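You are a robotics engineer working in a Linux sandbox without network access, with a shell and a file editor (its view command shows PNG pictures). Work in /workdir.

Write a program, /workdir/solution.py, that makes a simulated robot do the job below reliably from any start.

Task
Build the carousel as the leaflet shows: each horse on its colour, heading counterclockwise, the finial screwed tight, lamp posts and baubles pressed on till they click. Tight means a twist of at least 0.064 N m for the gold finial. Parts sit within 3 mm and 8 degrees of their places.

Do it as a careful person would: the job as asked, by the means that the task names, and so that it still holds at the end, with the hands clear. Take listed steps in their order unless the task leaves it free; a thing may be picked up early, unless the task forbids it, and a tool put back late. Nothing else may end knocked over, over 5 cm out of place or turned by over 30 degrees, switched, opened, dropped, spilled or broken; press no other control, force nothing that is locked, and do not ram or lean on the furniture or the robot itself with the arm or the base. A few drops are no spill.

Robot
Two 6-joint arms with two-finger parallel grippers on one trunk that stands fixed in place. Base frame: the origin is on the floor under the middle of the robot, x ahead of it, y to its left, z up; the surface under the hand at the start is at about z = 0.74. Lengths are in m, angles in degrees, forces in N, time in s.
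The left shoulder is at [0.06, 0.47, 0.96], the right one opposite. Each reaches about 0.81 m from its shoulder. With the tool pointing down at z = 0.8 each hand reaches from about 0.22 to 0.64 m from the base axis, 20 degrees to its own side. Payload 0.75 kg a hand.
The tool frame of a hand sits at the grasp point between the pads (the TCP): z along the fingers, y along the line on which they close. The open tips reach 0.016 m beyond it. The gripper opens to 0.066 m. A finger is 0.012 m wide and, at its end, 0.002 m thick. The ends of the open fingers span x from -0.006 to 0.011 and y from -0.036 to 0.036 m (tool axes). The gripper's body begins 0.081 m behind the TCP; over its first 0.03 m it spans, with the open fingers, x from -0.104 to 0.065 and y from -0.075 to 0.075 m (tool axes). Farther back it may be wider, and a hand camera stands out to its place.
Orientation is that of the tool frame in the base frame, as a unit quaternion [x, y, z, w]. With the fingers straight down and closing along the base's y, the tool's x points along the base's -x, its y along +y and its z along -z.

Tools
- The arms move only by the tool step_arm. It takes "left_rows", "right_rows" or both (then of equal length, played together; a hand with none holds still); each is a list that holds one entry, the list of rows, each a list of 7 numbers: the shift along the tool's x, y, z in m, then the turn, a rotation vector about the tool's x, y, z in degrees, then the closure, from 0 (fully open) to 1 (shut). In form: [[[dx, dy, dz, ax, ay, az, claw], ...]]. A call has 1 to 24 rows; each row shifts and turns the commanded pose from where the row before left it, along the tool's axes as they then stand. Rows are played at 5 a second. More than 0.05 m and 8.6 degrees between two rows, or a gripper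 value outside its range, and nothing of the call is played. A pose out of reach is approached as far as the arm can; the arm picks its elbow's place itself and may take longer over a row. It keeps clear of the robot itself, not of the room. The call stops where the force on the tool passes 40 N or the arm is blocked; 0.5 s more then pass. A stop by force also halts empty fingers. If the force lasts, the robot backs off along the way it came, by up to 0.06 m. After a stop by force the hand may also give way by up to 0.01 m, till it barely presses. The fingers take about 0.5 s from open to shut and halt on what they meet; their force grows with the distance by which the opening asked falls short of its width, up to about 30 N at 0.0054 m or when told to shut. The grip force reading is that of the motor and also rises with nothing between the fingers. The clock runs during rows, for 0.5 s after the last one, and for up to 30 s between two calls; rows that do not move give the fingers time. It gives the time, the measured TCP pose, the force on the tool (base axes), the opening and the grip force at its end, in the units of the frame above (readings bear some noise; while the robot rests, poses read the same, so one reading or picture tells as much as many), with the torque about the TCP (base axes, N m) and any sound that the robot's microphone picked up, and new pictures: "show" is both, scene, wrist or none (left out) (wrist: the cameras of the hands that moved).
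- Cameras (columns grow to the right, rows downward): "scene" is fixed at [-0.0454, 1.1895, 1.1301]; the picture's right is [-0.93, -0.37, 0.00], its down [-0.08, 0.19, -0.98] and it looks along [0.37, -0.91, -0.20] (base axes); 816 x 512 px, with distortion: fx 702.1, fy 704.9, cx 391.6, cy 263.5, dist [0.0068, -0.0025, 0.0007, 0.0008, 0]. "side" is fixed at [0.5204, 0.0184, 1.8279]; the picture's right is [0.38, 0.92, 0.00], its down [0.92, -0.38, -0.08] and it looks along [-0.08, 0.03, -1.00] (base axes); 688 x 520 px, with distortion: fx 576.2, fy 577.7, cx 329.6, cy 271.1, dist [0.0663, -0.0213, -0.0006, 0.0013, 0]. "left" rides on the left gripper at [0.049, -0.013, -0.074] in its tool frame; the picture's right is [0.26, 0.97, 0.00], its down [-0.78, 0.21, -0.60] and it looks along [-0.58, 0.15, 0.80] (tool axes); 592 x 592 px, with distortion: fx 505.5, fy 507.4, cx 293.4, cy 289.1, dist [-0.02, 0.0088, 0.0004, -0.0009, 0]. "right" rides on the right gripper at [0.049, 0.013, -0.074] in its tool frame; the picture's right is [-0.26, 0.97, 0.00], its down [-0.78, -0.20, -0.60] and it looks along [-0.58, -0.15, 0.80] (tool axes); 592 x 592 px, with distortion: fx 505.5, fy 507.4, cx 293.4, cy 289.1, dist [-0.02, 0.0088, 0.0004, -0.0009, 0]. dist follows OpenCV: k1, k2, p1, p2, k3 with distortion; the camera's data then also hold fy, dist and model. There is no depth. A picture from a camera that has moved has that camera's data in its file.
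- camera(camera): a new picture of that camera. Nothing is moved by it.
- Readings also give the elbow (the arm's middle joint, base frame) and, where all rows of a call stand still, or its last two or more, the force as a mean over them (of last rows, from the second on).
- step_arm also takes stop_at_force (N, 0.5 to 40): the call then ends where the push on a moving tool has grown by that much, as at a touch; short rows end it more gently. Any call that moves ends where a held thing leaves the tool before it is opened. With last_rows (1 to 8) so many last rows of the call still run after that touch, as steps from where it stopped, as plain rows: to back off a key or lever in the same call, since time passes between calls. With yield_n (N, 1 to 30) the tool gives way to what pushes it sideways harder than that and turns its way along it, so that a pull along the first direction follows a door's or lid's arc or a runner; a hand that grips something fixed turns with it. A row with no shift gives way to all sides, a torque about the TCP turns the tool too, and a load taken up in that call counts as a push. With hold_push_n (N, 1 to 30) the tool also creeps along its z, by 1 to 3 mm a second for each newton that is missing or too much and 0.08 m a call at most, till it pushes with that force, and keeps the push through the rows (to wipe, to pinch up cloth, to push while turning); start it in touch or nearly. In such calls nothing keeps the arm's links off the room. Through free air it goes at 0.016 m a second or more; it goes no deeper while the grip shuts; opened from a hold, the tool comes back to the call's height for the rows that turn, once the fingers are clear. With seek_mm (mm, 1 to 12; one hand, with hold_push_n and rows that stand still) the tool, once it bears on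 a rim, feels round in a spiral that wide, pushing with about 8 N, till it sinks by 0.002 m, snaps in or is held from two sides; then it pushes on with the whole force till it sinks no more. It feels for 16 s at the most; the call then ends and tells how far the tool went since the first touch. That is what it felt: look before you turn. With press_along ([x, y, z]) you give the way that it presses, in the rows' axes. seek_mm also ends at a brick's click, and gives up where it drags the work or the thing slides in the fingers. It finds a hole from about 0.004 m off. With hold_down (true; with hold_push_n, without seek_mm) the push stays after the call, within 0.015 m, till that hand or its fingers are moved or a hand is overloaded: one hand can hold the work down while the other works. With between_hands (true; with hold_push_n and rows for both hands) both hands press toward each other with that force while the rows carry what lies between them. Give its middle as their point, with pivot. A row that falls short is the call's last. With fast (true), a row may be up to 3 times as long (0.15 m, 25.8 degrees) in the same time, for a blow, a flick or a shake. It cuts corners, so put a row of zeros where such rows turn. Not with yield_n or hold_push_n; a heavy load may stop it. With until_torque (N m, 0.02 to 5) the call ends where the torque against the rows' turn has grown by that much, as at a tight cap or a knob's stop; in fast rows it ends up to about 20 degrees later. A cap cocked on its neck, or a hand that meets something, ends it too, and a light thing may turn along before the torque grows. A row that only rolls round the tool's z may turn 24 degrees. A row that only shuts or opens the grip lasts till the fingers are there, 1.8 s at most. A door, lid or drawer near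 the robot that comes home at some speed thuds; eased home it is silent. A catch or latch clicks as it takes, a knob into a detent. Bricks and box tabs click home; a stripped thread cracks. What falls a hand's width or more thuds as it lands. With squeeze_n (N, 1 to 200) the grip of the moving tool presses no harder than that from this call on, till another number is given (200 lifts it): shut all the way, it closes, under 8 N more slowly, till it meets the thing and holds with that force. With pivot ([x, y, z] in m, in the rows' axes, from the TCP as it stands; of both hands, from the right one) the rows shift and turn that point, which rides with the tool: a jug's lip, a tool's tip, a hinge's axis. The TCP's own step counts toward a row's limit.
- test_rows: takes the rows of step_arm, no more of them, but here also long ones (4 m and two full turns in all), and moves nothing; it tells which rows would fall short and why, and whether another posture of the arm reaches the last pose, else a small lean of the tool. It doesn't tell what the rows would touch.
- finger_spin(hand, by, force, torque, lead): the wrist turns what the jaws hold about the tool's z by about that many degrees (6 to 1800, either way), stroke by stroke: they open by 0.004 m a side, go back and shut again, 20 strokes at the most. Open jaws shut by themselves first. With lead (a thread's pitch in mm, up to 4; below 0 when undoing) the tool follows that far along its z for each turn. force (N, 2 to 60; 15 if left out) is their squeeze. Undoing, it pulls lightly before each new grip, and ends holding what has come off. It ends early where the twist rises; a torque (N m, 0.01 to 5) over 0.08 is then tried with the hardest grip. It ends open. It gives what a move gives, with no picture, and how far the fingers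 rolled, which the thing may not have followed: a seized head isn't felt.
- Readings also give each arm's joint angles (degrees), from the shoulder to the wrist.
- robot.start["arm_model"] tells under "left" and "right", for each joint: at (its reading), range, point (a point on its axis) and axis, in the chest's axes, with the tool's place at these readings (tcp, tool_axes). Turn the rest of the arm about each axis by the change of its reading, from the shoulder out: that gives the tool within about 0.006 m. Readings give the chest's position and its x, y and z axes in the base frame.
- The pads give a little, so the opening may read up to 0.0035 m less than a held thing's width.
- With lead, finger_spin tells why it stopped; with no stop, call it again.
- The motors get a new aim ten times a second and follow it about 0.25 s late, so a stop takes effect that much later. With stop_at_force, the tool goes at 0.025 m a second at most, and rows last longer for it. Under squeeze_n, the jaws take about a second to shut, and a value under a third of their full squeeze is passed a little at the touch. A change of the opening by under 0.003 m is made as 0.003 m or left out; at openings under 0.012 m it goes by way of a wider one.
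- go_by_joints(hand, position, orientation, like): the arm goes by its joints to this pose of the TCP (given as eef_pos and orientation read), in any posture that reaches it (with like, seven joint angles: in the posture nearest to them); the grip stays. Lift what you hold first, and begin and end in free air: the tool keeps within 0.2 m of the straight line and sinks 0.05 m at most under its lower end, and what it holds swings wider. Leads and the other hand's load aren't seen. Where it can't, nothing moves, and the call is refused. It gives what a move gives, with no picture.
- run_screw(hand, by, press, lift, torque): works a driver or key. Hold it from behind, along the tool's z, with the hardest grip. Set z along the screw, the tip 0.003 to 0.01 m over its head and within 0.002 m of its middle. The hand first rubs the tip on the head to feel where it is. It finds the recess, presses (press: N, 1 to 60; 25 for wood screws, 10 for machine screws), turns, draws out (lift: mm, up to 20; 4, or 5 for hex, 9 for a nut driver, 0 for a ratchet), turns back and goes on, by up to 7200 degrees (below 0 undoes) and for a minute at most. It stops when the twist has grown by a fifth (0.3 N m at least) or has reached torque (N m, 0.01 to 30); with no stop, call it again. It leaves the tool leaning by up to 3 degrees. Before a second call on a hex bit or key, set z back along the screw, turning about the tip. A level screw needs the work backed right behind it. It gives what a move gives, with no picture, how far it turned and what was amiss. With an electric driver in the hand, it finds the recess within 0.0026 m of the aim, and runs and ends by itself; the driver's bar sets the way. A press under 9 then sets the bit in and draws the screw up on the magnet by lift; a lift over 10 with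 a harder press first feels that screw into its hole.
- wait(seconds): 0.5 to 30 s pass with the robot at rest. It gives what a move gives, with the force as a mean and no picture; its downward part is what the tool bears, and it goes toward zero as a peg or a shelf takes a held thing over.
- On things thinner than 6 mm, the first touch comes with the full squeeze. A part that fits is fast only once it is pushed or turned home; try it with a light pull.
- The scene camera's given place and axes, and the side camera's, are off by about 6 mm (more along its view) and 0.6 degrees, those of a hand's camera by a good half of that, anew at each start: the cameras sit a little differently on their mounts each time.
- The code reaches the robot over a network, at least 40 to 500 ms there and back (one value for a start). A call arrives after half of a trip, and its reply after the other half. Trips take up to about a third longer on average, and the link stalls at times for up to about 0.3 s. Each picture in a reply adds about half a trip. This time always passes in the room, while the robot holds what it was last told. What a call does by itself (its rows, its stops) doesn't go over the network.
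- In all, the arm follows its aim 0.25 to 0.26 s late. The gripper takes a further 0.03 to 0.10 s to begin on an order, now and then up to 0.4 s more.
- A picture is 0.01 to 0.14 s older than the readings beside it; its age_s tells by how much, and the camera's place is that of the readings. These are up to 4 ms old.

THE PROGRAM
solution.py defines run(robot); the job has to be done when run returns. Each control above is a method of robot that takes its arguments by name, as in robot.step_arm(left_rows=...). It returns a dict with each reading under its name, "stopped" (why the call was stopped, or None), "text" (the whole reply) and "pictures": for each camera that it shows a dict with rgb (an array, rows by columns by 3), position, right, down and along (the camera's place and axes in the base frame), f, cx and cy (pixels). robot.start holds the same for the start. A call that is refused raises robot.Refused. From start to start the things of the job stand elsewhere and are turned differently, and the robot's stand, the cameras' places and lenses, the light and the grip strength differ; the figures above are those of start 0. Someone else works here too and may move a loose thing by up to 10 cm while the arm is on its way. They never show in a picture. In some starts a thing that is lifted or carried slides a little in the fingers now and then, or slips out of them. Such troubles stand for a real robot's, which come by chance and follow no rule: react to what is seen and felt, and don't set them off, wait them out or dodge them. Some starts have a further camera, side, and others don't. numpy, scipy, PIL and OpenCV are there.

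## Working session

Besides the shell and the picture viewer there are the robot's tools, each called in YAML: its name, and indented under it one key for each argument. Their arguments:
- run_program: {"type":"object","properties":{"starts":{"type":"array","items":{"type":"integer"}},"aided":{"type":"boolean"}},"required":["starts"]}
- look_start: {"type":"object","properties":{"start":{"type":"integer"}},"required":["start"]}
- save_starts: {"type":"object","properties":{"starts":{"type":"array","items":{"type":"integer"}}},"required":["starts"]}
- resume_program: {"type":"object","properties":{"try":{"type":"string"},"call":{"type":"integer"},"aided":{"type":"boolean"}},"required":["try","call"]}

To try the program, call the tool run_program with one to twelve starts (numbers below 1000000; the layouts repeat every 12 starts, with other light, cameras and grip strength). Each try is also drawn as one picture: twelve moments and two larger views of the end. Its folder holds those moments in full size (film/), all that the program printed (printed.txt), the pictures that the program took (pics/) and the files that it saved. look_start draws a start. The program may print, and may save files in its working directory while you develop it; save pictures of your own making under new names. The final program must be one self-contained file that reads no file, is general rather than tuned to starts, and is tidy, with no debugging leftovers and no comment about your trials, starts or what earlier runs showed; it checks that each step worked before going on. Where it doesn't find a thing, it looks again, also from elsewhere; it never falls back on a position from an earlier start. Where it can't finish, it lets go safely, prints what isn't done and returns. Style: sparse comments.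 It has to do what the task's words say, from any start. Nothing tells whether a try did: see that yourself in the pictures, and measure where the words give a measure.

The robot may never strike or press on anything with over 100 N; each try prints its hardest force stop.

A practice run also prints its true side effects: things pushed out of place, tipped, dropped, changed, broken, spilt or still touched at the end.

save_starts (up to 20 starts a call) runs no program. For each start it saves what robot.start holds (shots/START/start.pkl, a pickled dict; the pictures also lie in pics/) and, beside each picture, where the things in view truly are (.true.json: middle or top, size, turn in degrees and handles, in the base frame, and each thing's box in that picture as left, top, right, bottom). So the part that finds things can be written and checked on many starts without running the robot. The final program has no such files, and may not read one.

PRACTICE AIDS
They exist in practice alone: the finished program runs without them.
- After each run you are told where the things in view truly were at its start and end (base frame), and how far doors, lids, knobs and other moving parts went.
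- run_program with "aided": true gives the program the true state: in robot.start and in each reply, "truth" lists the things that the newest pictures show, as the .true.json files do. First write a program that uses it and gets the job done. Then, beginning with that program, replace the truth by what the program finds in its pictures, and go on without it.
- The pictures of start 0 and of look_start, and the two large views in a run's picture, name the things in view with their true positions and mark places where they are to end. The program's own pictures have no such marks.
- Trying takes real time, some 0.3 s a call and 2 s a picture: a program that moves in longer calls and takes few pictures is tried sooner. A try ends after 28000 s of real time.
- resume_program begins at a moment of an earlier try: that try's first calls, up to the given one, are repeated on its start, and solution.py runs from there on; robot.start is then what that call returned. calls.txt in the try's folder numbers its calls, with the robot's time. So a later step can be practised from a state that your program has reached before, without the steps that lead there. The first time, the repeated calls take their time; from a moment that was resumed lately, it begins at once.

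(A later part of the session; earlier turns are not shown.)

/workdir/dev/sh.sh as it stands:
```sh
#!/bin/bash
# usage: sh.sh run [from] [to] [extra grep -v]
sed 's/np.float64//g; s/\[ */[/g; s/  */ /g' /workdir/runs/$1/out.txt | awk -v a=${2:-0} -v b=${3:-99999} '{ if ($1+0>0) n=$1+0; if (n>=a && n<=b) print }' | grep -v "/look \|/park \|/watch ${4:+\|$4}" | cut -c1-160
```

```bash
cd /workdir; bash dev/sh.sh 032_start122 382 396 refine | cut -c1-130; grep -n "refine" runs/032_start129/out.txt | awk -F: '{print $2}' >/dev/null; bash dev/sh.sh 032_start129 740 781 | grep "refine\|^#" | cut -c1-125 | head -60; python3 dev/pic.py -s 400 -c 4 032_start129:739,756,763,771,822,828,897,903 2>&1 | tail -1
```

```text
382 t709 look/n3 l op65.6 g0 F[-15. 7. -1.] tool [26.2 6.6 103.6]
383 t710 sink/n3 r op12.6 g33 F[-8. -14. 4.] part [-45.9 -45.5 1.5] tilt [0. -0.1]
384 t711 sink/n3 r op12.6 g33 F[0. -0. 5.] part [-45. -45. 1.3] tilt [-0.2 -0.3]
# sink -> True (1.6,1.9,1.3)
385 t714 cross/n3 l op65.6 g0 F[7. -0. 1.] tool [-188.2 374.1 260.4]
386 t715 press/n3 r op12.6 g33 F[-0. -0. 10.] part [-43.7 -44.3 0.8] tilt [-0.6 -0.2]
387 t716 press/n3 r op12.6 g34 F[-2. -8. 13.] part [-43.4 -44.4 0.3] tilt [-0.4 -0.1]
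388 t717 press/n3 r op12.6 g33 F[5. 7. 16.] part [-42.2 -43.9 0.3] tilt [-1. -0.1]
389 t718 press/n3 r op12.6 g33 F[-5. -9. 21.] part [-42.3 -44.2 0.1] tilt [-1. -0.]
390 t719 press/n3 r op12.6 g33 F[4. 6. 23.] part [-42.2 -44. -0.1] tilt [-1.1 -0.1]
391 t720 press/n3 r op12.6 g33 F[4. 7. 26.] part [-42.3 -44.3 -0.9] tilt [-1.2 -0. ]
392 t722 press/n3 r op12.6 g33 F[-3. -7. 30.] part [-43.3 -44.8 -2.1] tilt [-1. -0.]
393 t723 press/n3 r op3.8 g33 F[0. 1. -0.] part [-50.7 -49.2 -21.7] tilt [0.3 1.4] STOP stopped in row 2 (right hand): the force o
# HEARD snap
# STOPPED press/n3 stopped in row 2 (right hand): the force on the tool passed its limit at 40 N (the readings are from after the 
# TROUBLE the right arm was stopped @ persist step set_in press play take_stock
Trouble: the right arm was stopped.
# recover 
394 t724 lift/n3 r op3.8 g33 F[7. 13. -16.] part [-52.2 -51.7 -8.4] tilt [0.9 2. ] {'stops so far': '1, the hardest at 40 N'}
# set_aside right
# put_down (-34.5,-398.0,-50.0) tilt0 ()
395 t726 hover/n3 r op3.8 g33 F[2. 2. -0.] part [-57.8 -60.1 -10.3] tilt [2.7 4.6] STOP stopped in row 3 (right hand): the force o
# STOPPED hover/n3 stopped in row 3 (right hand): the force on the tool passed its limit at 40 N (the readings are from after the 
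# TROUBLE the right arm was stopped @ hover move travel glide play take_stock
Trouble: the right arm was stopped.
# recover 
396 t727 lift/n3 r op3.8 g33 F[4. 7. -12.] part [-58.7 -60.6 8. ] tilt [2.8 4.6] {'stops so far': '2, the hardest at 40 N'}
# set_aside right
# put_down (-34.5,-398.0,-50.0) tilt0 ()
# grasp finial (-36.0,230.5,-24.9) l az -120 lean 53 roll 0 camunder op35
 refine g/sight finial q0.43 [-38.1 220.7 -26.9] tilt [14.9 55.1] change [6.6 5.3 -0.8] [-0.1 -1.1 14.8] [0]
 refine g/sight finial q0.55 [-32.9 229. -24.9] tilt [10.6 56.2] change [0.2 -0.9 1.2] [-0.8 0.1 1.7] [0]
 refine g/sight finial q0.25 [-34.3 233.4 -38.2] tilt [0.2 -0.1] change [-2.7 -3.4 -0.2] [0.1 0.2 0. ] [0]
 refine g/sight finial q0.29 [-38.1 232.5 -25.4] tilt [54.5 17.3] change [0.4 -4.3 0.7] [-1.2 0. 17.6] [0]
 refine g/sight finial q0.32 [-37.5 229.9 -25.4] tilt [45.6 34.4] change [-0.9 -2. 0.7] [0.3 0.5 -7.9] [0]
 refine g/sight finial q0.48 [-32.6 229. -25.2] tilt [8.3 56.6] change [-1. -0.8 1. ] [-0.6 0.6 -8.3] [0]
 refine g/sight finial q0.25 [-28.4 229.5 -24.7] tilt [-39.1 41.7] change [-1.7 -2.4 1.4] [-0.4 -0.3 -1.9] [0]
 refine g/sight finial q0.31 [-24.5 236.6 -24.4] tilt [-56.8 -6.8] change [0.1 -0.2 1.7] [0.5 -0.4 6.8] [0]
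 refine g/sight finial q0.35 [-26.6 241.1 -24.5] tilt [-38.3 -42.4] change [0. -0.7 1.6] [0.1 0.1 2.9] [0]
 refine g/sight finial q0.60 [-31.5 239. -25.5] tilt [-14.1 -55.4] change [0.1 -4.8 0.6] [0.4 -1.1 -14.2] [0]
 refine g/sight finial q0.28 [-36.4 240.4 -24.6] tilt [37.3 -43.4] change [0.1 -1.4 1.6] [0.7 0.3 -4.3] [0]
# sight -> (-35.8,222.1,-24.4) [true-(3.8,21.9,-3.6) tilt108 yaw151 vs tilt86 yaw154]
# grasp finial (-35.8,222.1,-24.4) l az 75 lean 39 roll 0 camunder op35
 refine g/sight finial q0.51 [-32.6 233.3 -26.1] tilt [-12.9 -55.7] change [-1.2 -5.8 -0.7] [-0.1 0.1 1.3] [0]
 refine g/sight finial q0.51 [-33.2 232.3 -25.6] tilt [-6.1 -56.9] change [0.6 -3. 0.5] [0.4 -0.2 -3.1] [0]
 refine g/sight finial q0.18 [-33.7 229.7 -37.5] tilt [-0. -0.] change [0.5 1.4 0.5] [0. -0. -0.] [0]
 refine g/sight finial q0.25 [-38. 230.4 -26.1] tilt [57.1 -2.2] change [3.1 2.1 0. ] [0.2 -0.1 -2.2] [0]
 refine g/sight finial q0.40 [-38.9 227.9 -27.5] tilt [44.1 36.2] change [0.2 4.5 -1.4] [0.9 -0.4 -5.6] [0]
 refine g/sight finial q0.41 [-34.6 219.1 -25.5] tilt [5.6 56.9] change [-0.5 -2.2 0.7] [0.1 0.4 -5.6] [0]
 refine g/sight finial q0.36 [-28.7 224.7 -26.2] tilt [-36.9 43.6] change [0.5 1.3 -0.1] [-0.2 0.3 -4.7] [0]
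 refine g/sight finial q0.32 [-27.1 232.3 -26.4] tilt [-54.4 -17.6] change [0.1 4. -0.2] [1.3 0.2 17.8] [0]
 refine g/sight finial q0.42 [-31.2 234.6 -26.9] tilt [-32.2 -47.2] change [-1.9 1.4 -0.7] [0.1 1. 10.6] [0]
 refine g/sight finial q0.49 [-33.7 231. -25. ] tilt [-1.2 -57.2] change [0.5 -4.3 1.1] [0.6 -0.1 -1.2] [0]
 refine g/sight finial q0.34 [-37.9 234.5 -26.3] tilt [40.8 -40. ] change [1.2 1.3 -0.2] [-0.1 -0. 0.5] [0]
# sight -> (-36.6,216.2,-25.0) [true-(4.6,27.8,-3.0) tilt108 yaw151 vs tilt86 yaw155]
# grasp finial (-36.6,216.2,-25.0) l az 77 lean 39 roll 0 camunder op35
 refine g/sight finial q0.52 [-32.9 232.4 -25.5] tilt [-13.1 -55.7] change [-0.2 -0.9 0.7] [0.2 -0.1 -0.2] [0]
 refine g/sight finial q0.52 [-33.4 231.5 -25. ] tilt [-5.7 -56.9] change [0.6 -3.7 1.1] [0.6 -0.2 -2.3] [0]
 refine g/sight finial q0.17 [-33.4 230.1 -37.7] tilt [0.3 -0.1] change [1. 1.9 0.3] [0.1 0.3 -0. ] [0]
 refine g/sight finial q0.24 [-37.8 231.4 -26.2] tilt [56.9 -5.9] change [3.6 3.1 -0. ] [0.4 0.4 -5.9] [0]
 refine g/sight finial q0.40 [-39. 227.6 -27.1] tilt [44.3 36. ] change [0.3 4.3 -1. ] [0.9 -0.4 -5.8] [0]
 refine g/sight finial q0.44 [-33.9 220.3 -25.7] tilt [2. 57.1] change [0.5 -0.9 0.4] [-0.2 0.1 -2. ] [0]
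 refine g/sight finial q0.37 [-27.8 224.5 -25.9] tilt [-42. 38.8] change [1.7 1.2 0.3] [-0.2 -0.4 2.2] [0]
 refine g/sight finial q0.34 [-27.1 232.6 -26.2] tilt [-53.9 -18.9] change [0.3 4.3 -0.1] [1.4 0.4 19.3] [0]
 refine g/sight finial q0.44 [-31.1 234.9 -26.9] tilt [-32.2 -47.1] change [-1.7 1.7 -0.7] [-0. 1.1 10.6] [0]
 refine g/sight finial q0.51 [-33.7 231.3 -24.9] tilt [-0.5 -57.2] change [0.7 -4. 1.2] [0.7 -0. -0.5] [0]
 refine g/sight finial q0.35 [-38.1 234.4 -26.1] tilt [42.1 -38.7] change [1.3 1.2 -0. ] [-0.3 -0. 2.4] [0]
# sight -> (-36.8,215.4,-24.4) [true-(4.8,28.6,-3.6) tilt108 yaw151 vs tilt86 yaw155]
 refine feel_hold/refit_hold finial q0.83 [-33.4 239.1 12.1] tilt [-13.3 -55.1] change [1.7 5. -0.4] [-5.5 1.1 -0.8] [0]
# feel_hold -> op21.5 [true-(3.5,22.7,-5.7) tilt107 yaw151 vs tilt81 yaw140]
 refine measure/best_fit canopy q0.66 [0.6 0.7 79.5] tilt [-0.2 0.1] change [1.2 0.2 -0.5] [-0. -0.2 -0.1] [0, 0]
 refine measure/best_fit canopy q0.66 [0.6 0.7 79.5] tilt [-0.2 0.1] change [1.2 0.2 -0.5] [-0. -0.2 5.9] [0, 0]
 refine measure/best_fit canopy q0.66 [0.6 0.7 79.5] tilt [-0.2 0.1] change [1.2 0.2 -0.5] [-0. -0.2 -6.1] [0, 0]
 refine measure/best_fit finial q0.41 [-1.2 -4.7 148.2] tilt [2. 10.2] change [-0.6 -3. -1.4] [-9.6 2.5 -0.1] [(0.84), (0.85)
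 refine measure/best_fit finial q0.39 [-1.2 -4.5 148.2] tilt [1.6 8.8] change [-1. -0.9 3.2] [-7. 2.4 -0.2] [(0.84), (0.85)]
 refine measure/best_fit finial q0.41 [-1.2 -4.7 148.2] tilt [2.1 9.9] change [-0.8 -2.1 2.6] [-12.5 1.7 0.1] [(0.84), (0.85)
 refine measure/best_fit finial q0.39 [-1.3 -4.1 148.3] tilt [2.3 4.3] change [-0.8 -1.5 2.2] [-9.5 1.2 0.3] [(0.84), (0.85)]
# line_up -> az -75 lean 42 roll 0 camover [true-(-0.4,-4.4,-22.4) tilt168 yaw144 vs tilt10 yaw123]
 refine measure/best_fit canopy q0.69 [3.2 -0.7 79.5] tilt [1.4 -1.2] change [2.7 -1.4 -0. ] [1.4 1.5 0.9] [0, 0]
 refine measure/best_fit canopy q0.69 [3.2 -0.7 79.5] tilt [1.4 -1.2] change [2.7 -1.4 -0. ] [1.4 1.5 6.9] [0, 0]
 refine measure/best_fit canopy q0.69 [3.2 -0.7 79.5] tilt [1.4 -1.2] change [2.7 -1.4 -0. ] [1.3 1.6 -5.1] [0, 0]
 refine measure/best_fit finial q0.54 [3.7 -1.5 156.2] tilt [-0. 1.] change [1. 1. -0.1] [0.2 0.8 -0. ] [(0.84), (0.85)]
 refine measure/best_fit finial q0.39 [2.6 0.3 154.2] tilt [12.2 -16.7] change [2.2 -1.9 1.3] [-1.2 1.9 0.9] [(0.84), (0.85)]
 refine measure/best_fit finial q0.40 [2.2 0.9 153.8] tilt [15.9 -21.5] change [1.3 -0.5 1.4] [-1. 2.6 1.4] [(0.84), (0.85)]
 refine measure/best_fit finial q0.37 [1.7 1.7 152.6] tilt [14.3 -21.5] change [0.3 1.1 1. ] [-1.1 1.2 0.8] [(0.84), (0.85)]
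# line_up -> az -54 lean 34 roll -4 camover [true-(0.3,-0.8,-22.7) tilt178 yaw158 vs tilt0 yaw137]
```

View /workdir/v/m.png

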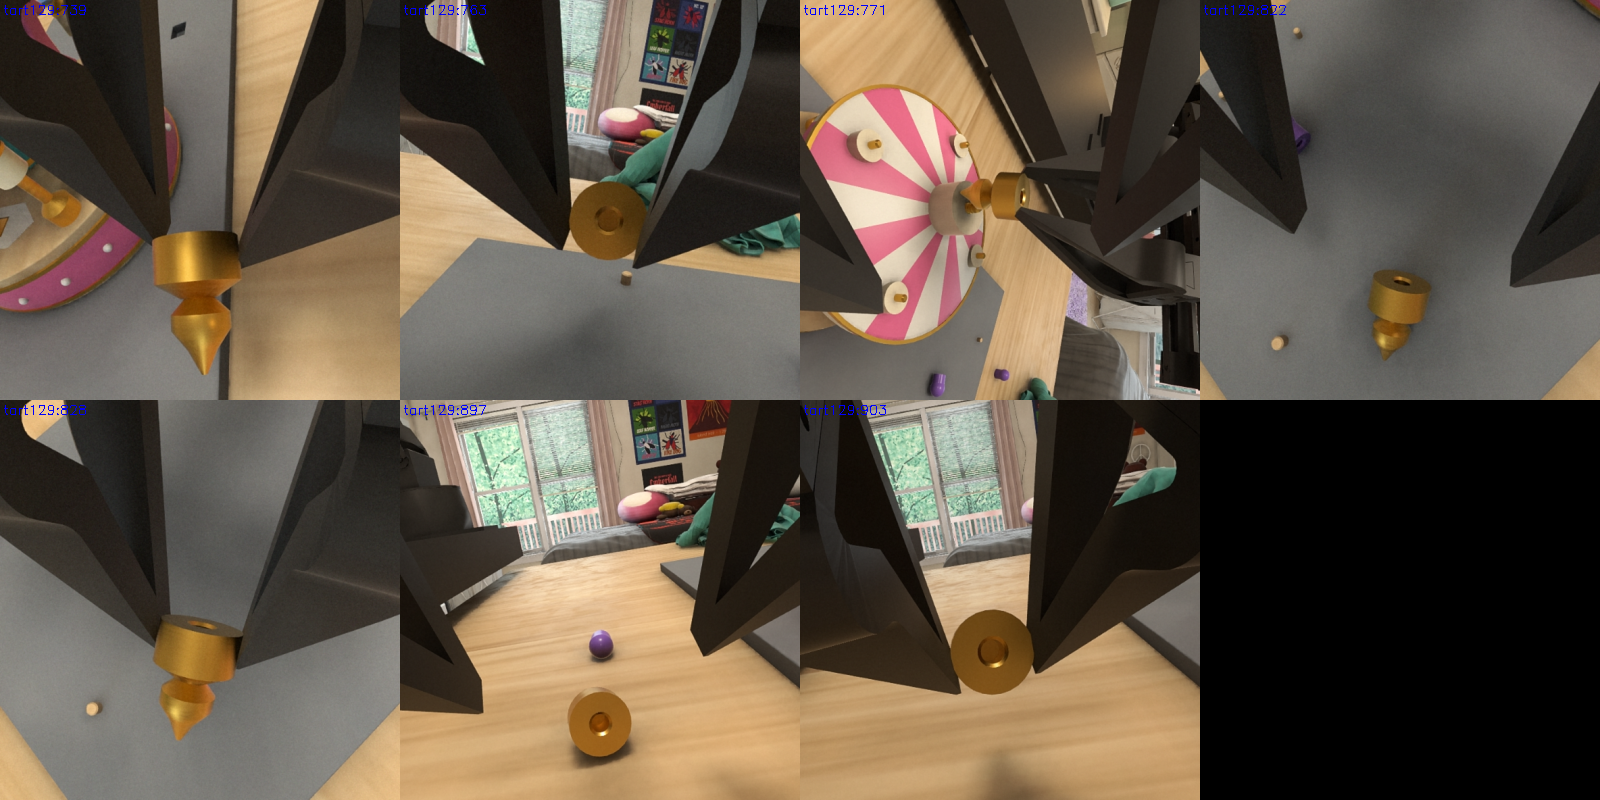

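```bash
cd /workdir; ls; wc -l src/*.py
```

```text
__pycache__
build.py
dev
mont.py
pics
runs
shots
solution.py
solution_030.py
src
src_bak10
src_bak11
src_bak12
src_bak5
src_bak7
src_bak8
src_bak9
start0
v
   111 src/10_core.py
   186 src/20_shapes.py
   253 src/30_vision.py
   295 src/40_arm.py
   186 src/50_room.py
    40 src/60_deck.py
   230 src/62_parts.py
   187 src/64_grips.py
   102 src/66_raking.py
   244 src/70_bench.py
   170 src/80_hands.py
   235 src/85_fitting.py
   209 src/90_builder.py
  2448 total
```

```bash
cd /workdir; cat src/85_fitting.py
```

```text
# ---------------------------------------------------------------- fitting parts

AIM_SPOTS = combos(*[np.arange(-2, 2.01, 0.1) * MM] * 2).T
TENON_TURNS = np.array([0, 0, 3, -3, 5.5, -5.5]) * DEG
THUMB_GAP, THREAD = 5 * MM, 6 * MM
FINIAL_OPENING, FINIAL_SQUEEZE, FINIAL_TORQUE = FINIAL.width + FINGER_ROOM, 20, 0.09


class Seat:
    """The place of a part on the deck, or on the part that carries it."""

    def __init__(self, offset, carrier=None):
        self.offset, self.carrier = offset, carrier

    @property
    def base(self):
        return (self.carrier.shape, self.carrier.pose) if self.carrier else DECK_IN_PLACE

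    @property
    def pose(self):
        return self.base[1] @ self.offset


class Fitter(Hands):
    """Sets parts into their seats with one hand while the other hand's camera watches."""

    def watch_posts(self, watcher, points):
        """Postures from which the free arm's camera sees these points, their costs and the costs of pairing them."""
        worker, middle = self.other(watcher), points.mean(0)
        drops = np.linspace(0, worker.part.kind.mouth + LINE_UP, 3) if worker.part else [0]
        hanging = [(shape, raised(pose, -drop)) for shape, pose in limbs(worker) + burden(worker) for drop in drops]
        terrain = Terrain(self.scenery, self.things(), hanging)
        q, sights, cost = viewpoints(watcher, middle, (0.15, 0.18, 0.22, 0.27), terrain, 22 * MM)
        eyes, blockers = (watcher.tool(q) @ watcher.mount)[:, :3, 3], self.things() + limbs(worker)
        hidden = np.mean([cast(p, unit(eyes - p), blockers)[0] < norm(eyes - p, axis=1) for p in points], 0)
        cost = 0.3 * cost + 8 * hidden + 10 * norm(eyes - middle, axis=1) + 8 * (sights[:, 2] + 0.5) ** 2
        level = unit(sights[:, :2])
        return q, cost, 4 * (level @ level.T) ** 2 + 0.1 * norm(q - q[:, None], axis=2)

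    def witness(self, watcher):
        view = watcher.look()
        view.screens += limbs(self.other(watcher))[:3]
        view.cover([])
        return view

    def register(self, views, seat):
        """Sets the poses of these views right by the thing that bears the seat."""
        if seat.carrier and seat.carrier.kind is CANOPY:
            seat.carrier.pose = self.measure(seat.carrier, seat.carrier.pose, views, (1, 1, 0.3, 1, 1, 5))[0]
        shape, pose = seat.base
        others = [thing for thing in self.things() if thing[0] is not shape] + sum(map(burden, self.arms), [])
        stiffness = np.diag(np.repeat([1 / (1.5 * MM), 1 / (0.5 * DEG)], 3) ** 2)
        for view in views:
            seen, view.met, _, _ = fit_shape(shape, pose, [view], lambda p: (stiffness, gap(p, pose)), others, (10, 6, 4, 3, 2, 2))
            view.pose = pose @ inv(seen) @ view.pose
            view.screens = [(screen, pose @ inv(seen) @ place) for screen, place in view.screens]
        return views

    def watch(self, watcher, points, seat):
        """Two views of these points from different sides."""
        self.open_wide(watcher)
        q, cost, pairing = self.watch_posts(watcher, points)
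        partners = (cost + pairing).min(1, initial=np.inf)
        first = self.move_to_best(watcher, q, cost + partners + 1e-3 * norm(q - watcher.q, axis=1))
        view = self.witness(watcher)
        self.move_to_best(watcher, q, cost + pairing[first])
        return self.register([view, self.witness(watcher)], seat)

    def approach(self, arm, seat):
        kind = arm.part.kind
        cost, _, goal = best_pose(arm, seat.pose[None], self.terrain(), 2 * MM, rise=kind.mouth + LINE_UP)
        if not np.isfinite(cost):
            raise Trouble(f"the {kind.name} cannot be brought to its place in this grip")
        self.hover(arm, raised(goal, kind.mouth) @ inv(arm.hold))

    def line_up(self, arm, seat):
        """Holds the part just over its seat and has the other hand measure how it sits; gives its goal."""
        part, mouth = arm.part, arm.part.kind.mouth
        arm.glide(raised(facing(part.kind.period, arm.held(), seat.pose), mouth + LINE_UP) @ inv(arm.hold))
        views = self.watch(self.other(arm), apply(seat.pose, [(0, 0, mouth + z * MM) for z in (0, 12, 24)]), seat)
        if not self.refit_hold(arm, views, lambda start: self.measure(part, start, views)):
            raise Trouble(f"the {part.kind.name} does not sit well in the hand")
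        if part.kind in COLUMNS:
            arm.hold = inv(arm.tool()) @ self.square_up(part, arm.held(), views)
        return facing(part.kind.period, arm.held(), seat.pose)

    def peck(self, arm, goal):
        """Sets the part lightly on the likeliest spots, one after the other, till it sinks in."""
        mouth, foot = raised(goal, arm.part.kind.mouth), arm.hold[:3, 3]
        depth = np.clip(0.45 * arm.part.kind.mouth, 2.8 * MM, 4.5 * MM)
        bite = min(0.76 * depth, 0.6 * arm.part.kind.mouth)
        arm.poise(raised(mouth, 4 * MM) @ inv(arm.hold), foot, 0.8 * MM, 3)
        odds, drift = bell(AIM_SPOTS, 0.5 * MM), np.zeros(2)
        for angle in TENON_TURNS * (arm.part.kind in COLUMNS):
            spot = AIM_SPOTS[cv2.GaussianBlur(odds.reshape(41, 41), (0, 0), 3).argmax()]
            arm.land(shift(*spot - drift, -depth) @ mouth @ turn(Z, angle) @ inv(arm.hold))
            offset = (arm.held() - mouth)[:3, 3]
            if -bite - 0.2 * MM < offset[2] < 2.2 * MM - depth:
                arm.play([arm.aim + arm.give(1.5 * DOWN, foot)] * 2)
            if (arm.held() - mouth)[2, 3] < -bite:
                return True
            drift += 0.4 * (offset[:2] - spot)
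            odds *= 1 - 0.9 * bell(AIM_SPOTS - offset[:2], 0.33 * MM)
        return False

    def enter(self, arm, seat):
        """Gets the part into its seat, as far as it goes without force; gives the pose that it has when home."""
        kind = arm.part.kind
        self.approach(arm, seat)
        for _ in range(6):
            goal = self.line_up(arm, seat)
            if norm(gap(arm.held(), goal)[3:]) > 7 * DEG:
                arm.lift(LINE_UP)
                self.approach(arm, seat)
            elif self.peck(arm, goal):
                views, held = self.register([self.witness(self.other(arm))], seat), arm.held()
                pose, quality = refine(kind, held, views, self.things(), anchored(kind, held, (1, 1, 3, 4, 4, 1)))
                goal = facing(0, held, shift(*(held - goal)[:2, 3]) @ goal)
                entered = quality > 0.3 and (pose - seat.pose)[2, 3] < max(kind.mouth - 1.2 * MM, 1.2 * MM)
                if entered and self.sink(arm, goal):
                    return goal
        raise Trouble(f"the {kind.name} does not go in")

    def sink(self, arm, goal):
        """Slides a part down into its seat; False if it sticks."""
        for height in np.arange(0, arm.part.kind.mouth, 12 * MM)[::-1]:
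            arm.glide(raised(goal, height) @ inv(arm.hold), pace=4 * MM)
            if (arm.held() - goal)[2, 3] > height + 12 * MM:
                break
        arm.play([arm.aim + arm.give(2 * DOWN, arm.hold[:3, 3])] * 2)
        return (arm.held() - goal)[2, 3] < 5 * MM

    def clicks(self):
        return sum("snap" in sound for arm in self.arms for sound in arm.sounds)

    def press(self, arm, point, floor, clicks, centring=0.0):
        """Presses harder and harder with a point of the tool, till there is one more click or it sinks to the floor.

        `centring` is the share of its sideways drift that is made good each time, so that a tall part does not jam."""
        aim, first = arm.aim, apply(arm.tool(), [point])[0]
        for force in np.minimum(np.arange(6, 48, 3), 28):
            place = apply(arm.tool(), [point])[0]
            if self.clicks() > clicks or place[2] < floor:
                break
            aim = aim + centring * (arm.joints(shift(*(first - place)[:2]) @ arm.tool(), arm.q) - arm.q)
            arm.play([aim + arm.give(force * DOWN, point)] * 2)

    def thumb(self, part):
        """Presses a part home with the fingertips on its top."""
        top, clicks = raised(part.pose, 2 * part.shape.middle[2] - MM), self.clicks()
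        corners = shift(*PAD_END) @ shift(-5 * MM * np.clip(SLANTS / (15 * DEG), -1, 1))
        tools = top @ SPINS @ inv(corners @ turn(Y, np.pi - SLANTS))[:, None]
        costs = np.array([effort(arm, tools, self.terrain(part), THUMB_GAP) for arm in self.arms]) + 3 * SLANT_COSTS[:, None]
        if not np.isfinite(costs.min()):
            raise Trouble(f"no hand gets at the top of the {part.kind.name}")
        side, slant, spin = np.unravel_index(costs.argmin(), costs.shape)
        arm, tool, point = self.arms[side], tools[slant, spin], corners[slant, :3, 3]
        self.hover(arm, tool)
        arm.rest(4, THUMB_GAP)
        arm.poise(raised(tool, 6 * MM), point, 0.8 * MM)
        arm.land(raised(tool, -2 * MM))
        self.press(arm, point, top[2, 3] - 9 * MM, clicks, float(part.kind is POST))
        arm.slacken()
        arm.lift(HOVER)

    def inspect(self, part, seat):
        """Measures a part that has been let go; gives how far it is from its seat, as a nudge."""
        watcher = min(self.arms, key=lambda arm: -norm(arm.tool()[:2, 3] - part.pose[:2, 3]))
        views = self.watch(watcher, apply(part.pose, part.shape.points[:5]), seat)
        part.pose, quality = self.measure(part, part.pose, views, (1.5, 1.5, 2, 4, 4, 5))
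        if quality < 0.35:
            part.state = MISSING
            raise Trouble(f"the {part.kind.name} is not in its place")
        if part.kind is LOWER:
            part.pose = self.square_up(part, part.pose, views)
        middle = shift(*part.shape.middle)
        return gap(facing(part.kind.period, part.pose, seat.pose) @ middle, part.pose @ middle)

    def screw(self, finial, seat):
        """Turns the finial down till it withstands the torque."""
        terrain, home = self.terrain(finial), raised(upright(seat.pose), -THREAD)
        arm, tools = max(((arm, longest_stroke(arm, raised(home, 2 * MM), hold, terrain))
                          for hold in holds(FINIAL)[::-1] for arm in self.arms), key=lambda stroke: len(stroke[1]))
        if len(tools) < 5:
            raise Trouble("no hand can turn the finial")
        start = raised(tools[0], finial.pose[2, 3] - home[2, 3])
        arm.rest(2, FINIAL_OPENING)
        self.hover(arm, start)
        arm.poise(raised(start, 8 * MM), PAD_END, 1.5 * MM, 3)
        arm.land(start)
        arm.confirm(start, 3 * MM)
        try:
            self.wind(arm, finial, home, tools)
        finally:
            arm.rest(2, FINIAL_OPENING, squeeze_n=200)
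            arm.lift(HOVER)

    def resistance(self, arm, tools):
        """Turns the hand through these poses; gives the mean torque that it then bears."""
        arm.glide(*tools)
        torques = [arm.wrench[5]]
        for _ in range(2):
            arm.rest()
            torques.append(arm.wrench[5])
        return np.mean(torques)

    def wind(self, arm, finial, home, tools):
        """Turns stroke by stroke, first with open fingers, till the torque twice in a row is well over that of free turning.

        The last strokes are short, as the fingers slide on the tight finial and would then lever it aside."""
        free, firm, short = [], 0, 0
        for count in range(8 * len(SPINS) // len(tools) + 40):
            pose, quality = self.measure(finial, finial.pose, [self.witness(arm)], (1.5, 1.5, 2, 2, 2, 2))
            if quality < 0.35:
                raise Trouble("the finial is not to be seen")
            left, idle = np.clip(pose[2, 3] - home[2, 3], 0, THREAD), count < 3
            finial.pose, stroke = raised(home, left), raised(tools, left - MM)
            short += bool(short or left < 0.9 * MM)
            if not idle:
                arm.rest(4, 0, squeeze_n=FINIAL_SQUEEZE + max(short - 28, 0))
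                if abs(arm.opening - 23 * MM) > 2.4 * MM:
                    raise Trouble("the fingers have missed the finial")
            torque = self.resistance(arm, stroke[1:4])
            firm = firm + 1 if not idle and torque > np.percentile(free, 70) + FINIAL_TORQUE else 0
            if firm >= 2 and left < 1.5 * MM:
                return
            if idle or not (short or firm):
                free.append(torque)
            if idle or short or firm:
                stroke = stroke[:4]
            arm.glide(*stroke[4:])
            arm.rest(2, FINIAL_OPENING, squeeze_n=200)
            arm.glide(*raised(stroke[::-1], MM))
        raise Trouble("the finial does not get tight")
```

```bash
cd /workdir; cat src/90_builder.py
```

```text
# ---------------------------------------------------------------- the leaflet

QUARTERS = turn(Z, np.arange(4) * 90 * DEG)
# The kind of part, the kind that carries it and its pose on that. The canopy is set a little ahead,
# as screwing the finial down takes up the play of the columns.
STEPS = [*((POST, None, QUARTERS[k] @ shift(47 * MM, 47 * MM)) for k in (0, 3, 1, 2)),
         *((HORSES[k], None, QUARTERS[k] @ shift(48 * MM, 0, -10 * MM) @ QUARTERS[1]) for k in (0, 1, 3, 2)),
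         (LOWER, None, shift(z=-10 * MM)),
         (UPPER, LOWER, shift(z=40 * MM)),
         (CANOPY, UPPER, shift(z=50 * MM) @ turn(Z, 2.5 * DEG)),
         (FINIAL, CANOPY, shift(z=46 * MM + THREAD)),
         *((BAUBLE, CANOPY, QUARTERS[k] @ shift(54 * MM, 0, 21.7 * MM)) for k in (0, 1, 3, 2))]
AWKWARD = 7


def built_before(kind):
    """The (shape, pose) pairs of all that will stand when the last part of this kind is fetched."""
    last = max(index for index, step in enumerate(STEPS) if step[0] is kind)
    things, poses = [DECK_IN_PLACE], {None: np.eye(4)}
    for fitted, carrier, offset in STEPS[:last]:
        poses[fitted] = poses[carrier] @ offset
        things.append((fitted.shape, poses[fitted]))
    return things


class Builder(Fitter):
    """Works through the leaflet's steps."""

    def __init__(self, robot):
        super().__init__(robot)
        self.done = self.clicks_before = 0

    def grip_cost(self, part, terrain=None):
        return best_grip(part, self.arms, terrain or self.terrain(part))[0]

    def move_aside(self, part):
        _, arm, tool, opening = best_grip(part, self.arms, self.terrain(part))
        if self.grasp(arm, part, tool, opening):
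            self.set_aside(arm)

    def push(self, arm, stroke):
        """Lowers the part in the hand to one pose, slides it to another and back, and lifts it."""
        self.carry(arm, stroke[0])
        start, end = stroke @ inv(arm.hold)
        arm.poise(raised(start, 6 * MM), arm.hold[:3, 3], 1.5 * MM, 3)
        arm.land(start)
        arm.confirm(start, 4 * MM)
        arm.glide(end, pace=4 * MM)
        arm.glide(raised(start, MM), pace=8 * MM)
        arm.lift(HOVER)

    def rake(self, part):
        """Pushes a part that no hand gets at into the open, with the foot of a horse."""
        horses = [horse for horse in self.those(LOOSE, *HORSES) if horse is not part and self.grip_cost(horse) < AWKWARD]
        if not horses:
            raise Trouble(f"no hand gets at the {part.kind.name}")
        base = self.nearer(part.middle).base[:2, 3]
        horse, arm = min(horses, key=lambda h: abs(norm(h.middle[:2] - base) - 0.45) - h.pose[2, 2]), None
        for _ in range(14):
            terrain = self.terrain(part, horse)
            strokes, shifts, costs = Raking(part, self.arms, terrain).pushes(horse.shape)
            totals = costs + [(efforts(horse.kind, stroke, self.arms, terrain, RELEASE_ROOM).mean(1)
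                               + SLANT_COSTS[:, None]).min() for stroke in strokes]
            if not np.isfinite(totals).any():
                raise Trouble(f"the {part.kind.name} cannot be pushed")
            if arm:
                as_held = costs + effort(arm, strokes @ inv(arm.hold), terrain, arm.opening).mean(1)
                if as_held.min() < totals.min() + 3.5:
                    totals = as_held
                else:
                    self.set_aside(arm)
                    arm = None
            index = totals.argmin()
            arm = arm or self.fetch(horse, strokes[index])
            self.push(arm, strokes[index])
            part.pose, part.state = shift(*shifts[index]) @ part.pose, MISSING
            self.find()
            if part.state != LOOSE or self.grip_cost(part) < AWKWARD - 2:
                break
        self.set_aside(arm)

    def open_up(self, part):
        """Makes a part easier to get at, by moving a neighbour that is in the way or else by raking it out."""
        neighbours = [p for p in self.those(LOOSE) if p is not part and self.grip_cost(p) < AWKWARD]
        cost, _, tool, opening = best_grip(part, self.arms, self.terrain(part, *neighbours))
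        if cost < AWKWARD:
            blockers = [p for p in neighbours
                        if not Terrain(self.scenery - 1, [(p.shape, p.pose)]).clears(tool[None], opening, 5 * MM)]
        else:
            blockers = [p for p in neighbours if norm(p.middle - part.middle) < 0.1]
        if blockers:
            self.move_aside(min(blockers, key=lambda p: norm(p.middle - part.middle)))
        else:
            self.rake(part)

    def make_way(self):
        """Brings those parts into the open that would be hard to get at once the carousel is growing."""
        for _ in range(24):
            shut_in = [part for part in self.those(LOOSE)
                       if part.kind not in (POST, *HORSES) and remote(part.middle, self.arms)
                       or self.grip_cost(part, Terrain(self.scenery, built_before(part.kind))) > AWKWARD]
            if not shut_in:
                return
            cost, part = min(((self.grip_cost(part), part) for part in shut_in), key=lambda option: option[0])
            if cost < AWKWARD:
                self.move_aside(part)
            else:
                self.open_up(part)

    def choose(self, kind):
        """The loose part of this kind that is easiest to take."""
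        for _ in range(4):
            parts = self.those(LOOSE, kind)
            if not parts:
                raise Trouble(f"no {kind.name} is to be found")
            cost, part = min(((self.grip_cost(part), part) for part in parts), key=lambda option: option[0])
            if np.isfinite(cost):
                return part
            self.open_up(part)
        raise Trouble(f"no hand gets at the {kind.name}")

    def set_in(self, kind, seat):
        """Fetches a part and leaves it in its seat."""
        part = self.choose(kind)
        if kind in COLUMNS:
            self.examine(part)
        arm = self.fetch(part, seat.pose[None])
        self.clicks_before = self.clicks()
        goal = self.enter(arm, seat)
        if kind in (POST, BAUBLE):
            with suppress(NoWay):
                self.move(self.other(arm), PARKED)
            self.press(arm, arm.hold[:3, 3], goal[2, 3] - 5 * MM, self.clicks_before)
        self.let_go(arm, facing(kind.period, goal, seat.pose), FITTED)
        return part

    def step(self, kind, carrier, offset):
        """Does one step of the leaflet, or what is left of it, and checks it."""
        seat = Seat(offset, carrier and self.those(FITTED, carrier)[0])
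        there = [part for part in self.those(FITTED, kind) if norm((part.pose - seat.pose)[:3, 3]) < 0.02]
        part = there[0] if there else self.set_in(kind, seat)
        if kind in (POST, BAUBLE) and self.clicks() > self.clicks_before:
            return
        miss = self.inspect(part, seat)
        if kind is FINIAL:
            miss[2] = max(miss[2], 0)
        if norm(miss[:3]) > 2.6 * MM or norm(miss[3:]) > 4.5 * DEG:
            part.state = LOOSE
            raise Trouble(f"the {kind.name} does not sit well")
        if kind is FINIAL:
            self.screw(part, seat)
        elif kind in (POST, BAUBLE):
            self.thumb(part)
            if self.clicks() == self.clicks_before:
                raise Trouble(f"the {kind.name} does not click")
            part.pose = seat.pose

    def recover(self):
        """Lifts the hands out of the work, empties them and looks for what is missing."""
        for arm in self.arms:
            if np.abs(arm.q - PARKED).max() > 6 * DEG:
                arm.lift(HOVER / 2 + (arm.part.kind.mouth if arm.part else 0))
        for arm in self.arms:
            if arm.part:
                self.set_aside(arm)

    def persist(self, job, *arguments, tries=12):
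        for arm in self.arms:
            arm.mishaps = []
        for attempt in range(1, tries + 1):
            try:
                if attempt > 1:
                    self.recover()
                    self.find()
                return job(*arguments)
            except Trouble as trouble:
                print(f"Trouble: {trouble}.")
                if attempt == tries:
                    raise

    def build(self):
        self.survey()
        self.persist(self.make_way)
        for step in STEPS[self.done:]:
            # The fingers work between the horses for the columns, so these are checked again before they are roofed in.
            rechecks = [earlier for earlier in STEPS if step[0] is CANOPY and earlier[0] in HORSES]
            for arguments in (*rechecks, step):
                self.persist(self.step, *arguments)
            self.done += 1

    def withdraw(self):
        """Empties the hands and takes them clear."""
        if any(arm.part for arm in self.arms):
            self.recover()
        for arm in sorted(self.arms, key=lambda arm: -norm(arm.tool()[:2, 3])):
            self.park(arm)


def run(robot):
    builder = Builder(robot)
    try:
        builder.build()
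    except Exception as trouble:
        print(f"Giving up: {trouble}.")
    with suppress(Trouble, robot.Refused):
        builder.persist(builder.withdraw, tries=3)
    undone = [kind.name for kind, _, _ in STEPS[builder.done:]]
    print("Not done: " + ", ".join(undone) + "." if undone else "The carousel is built.")
```

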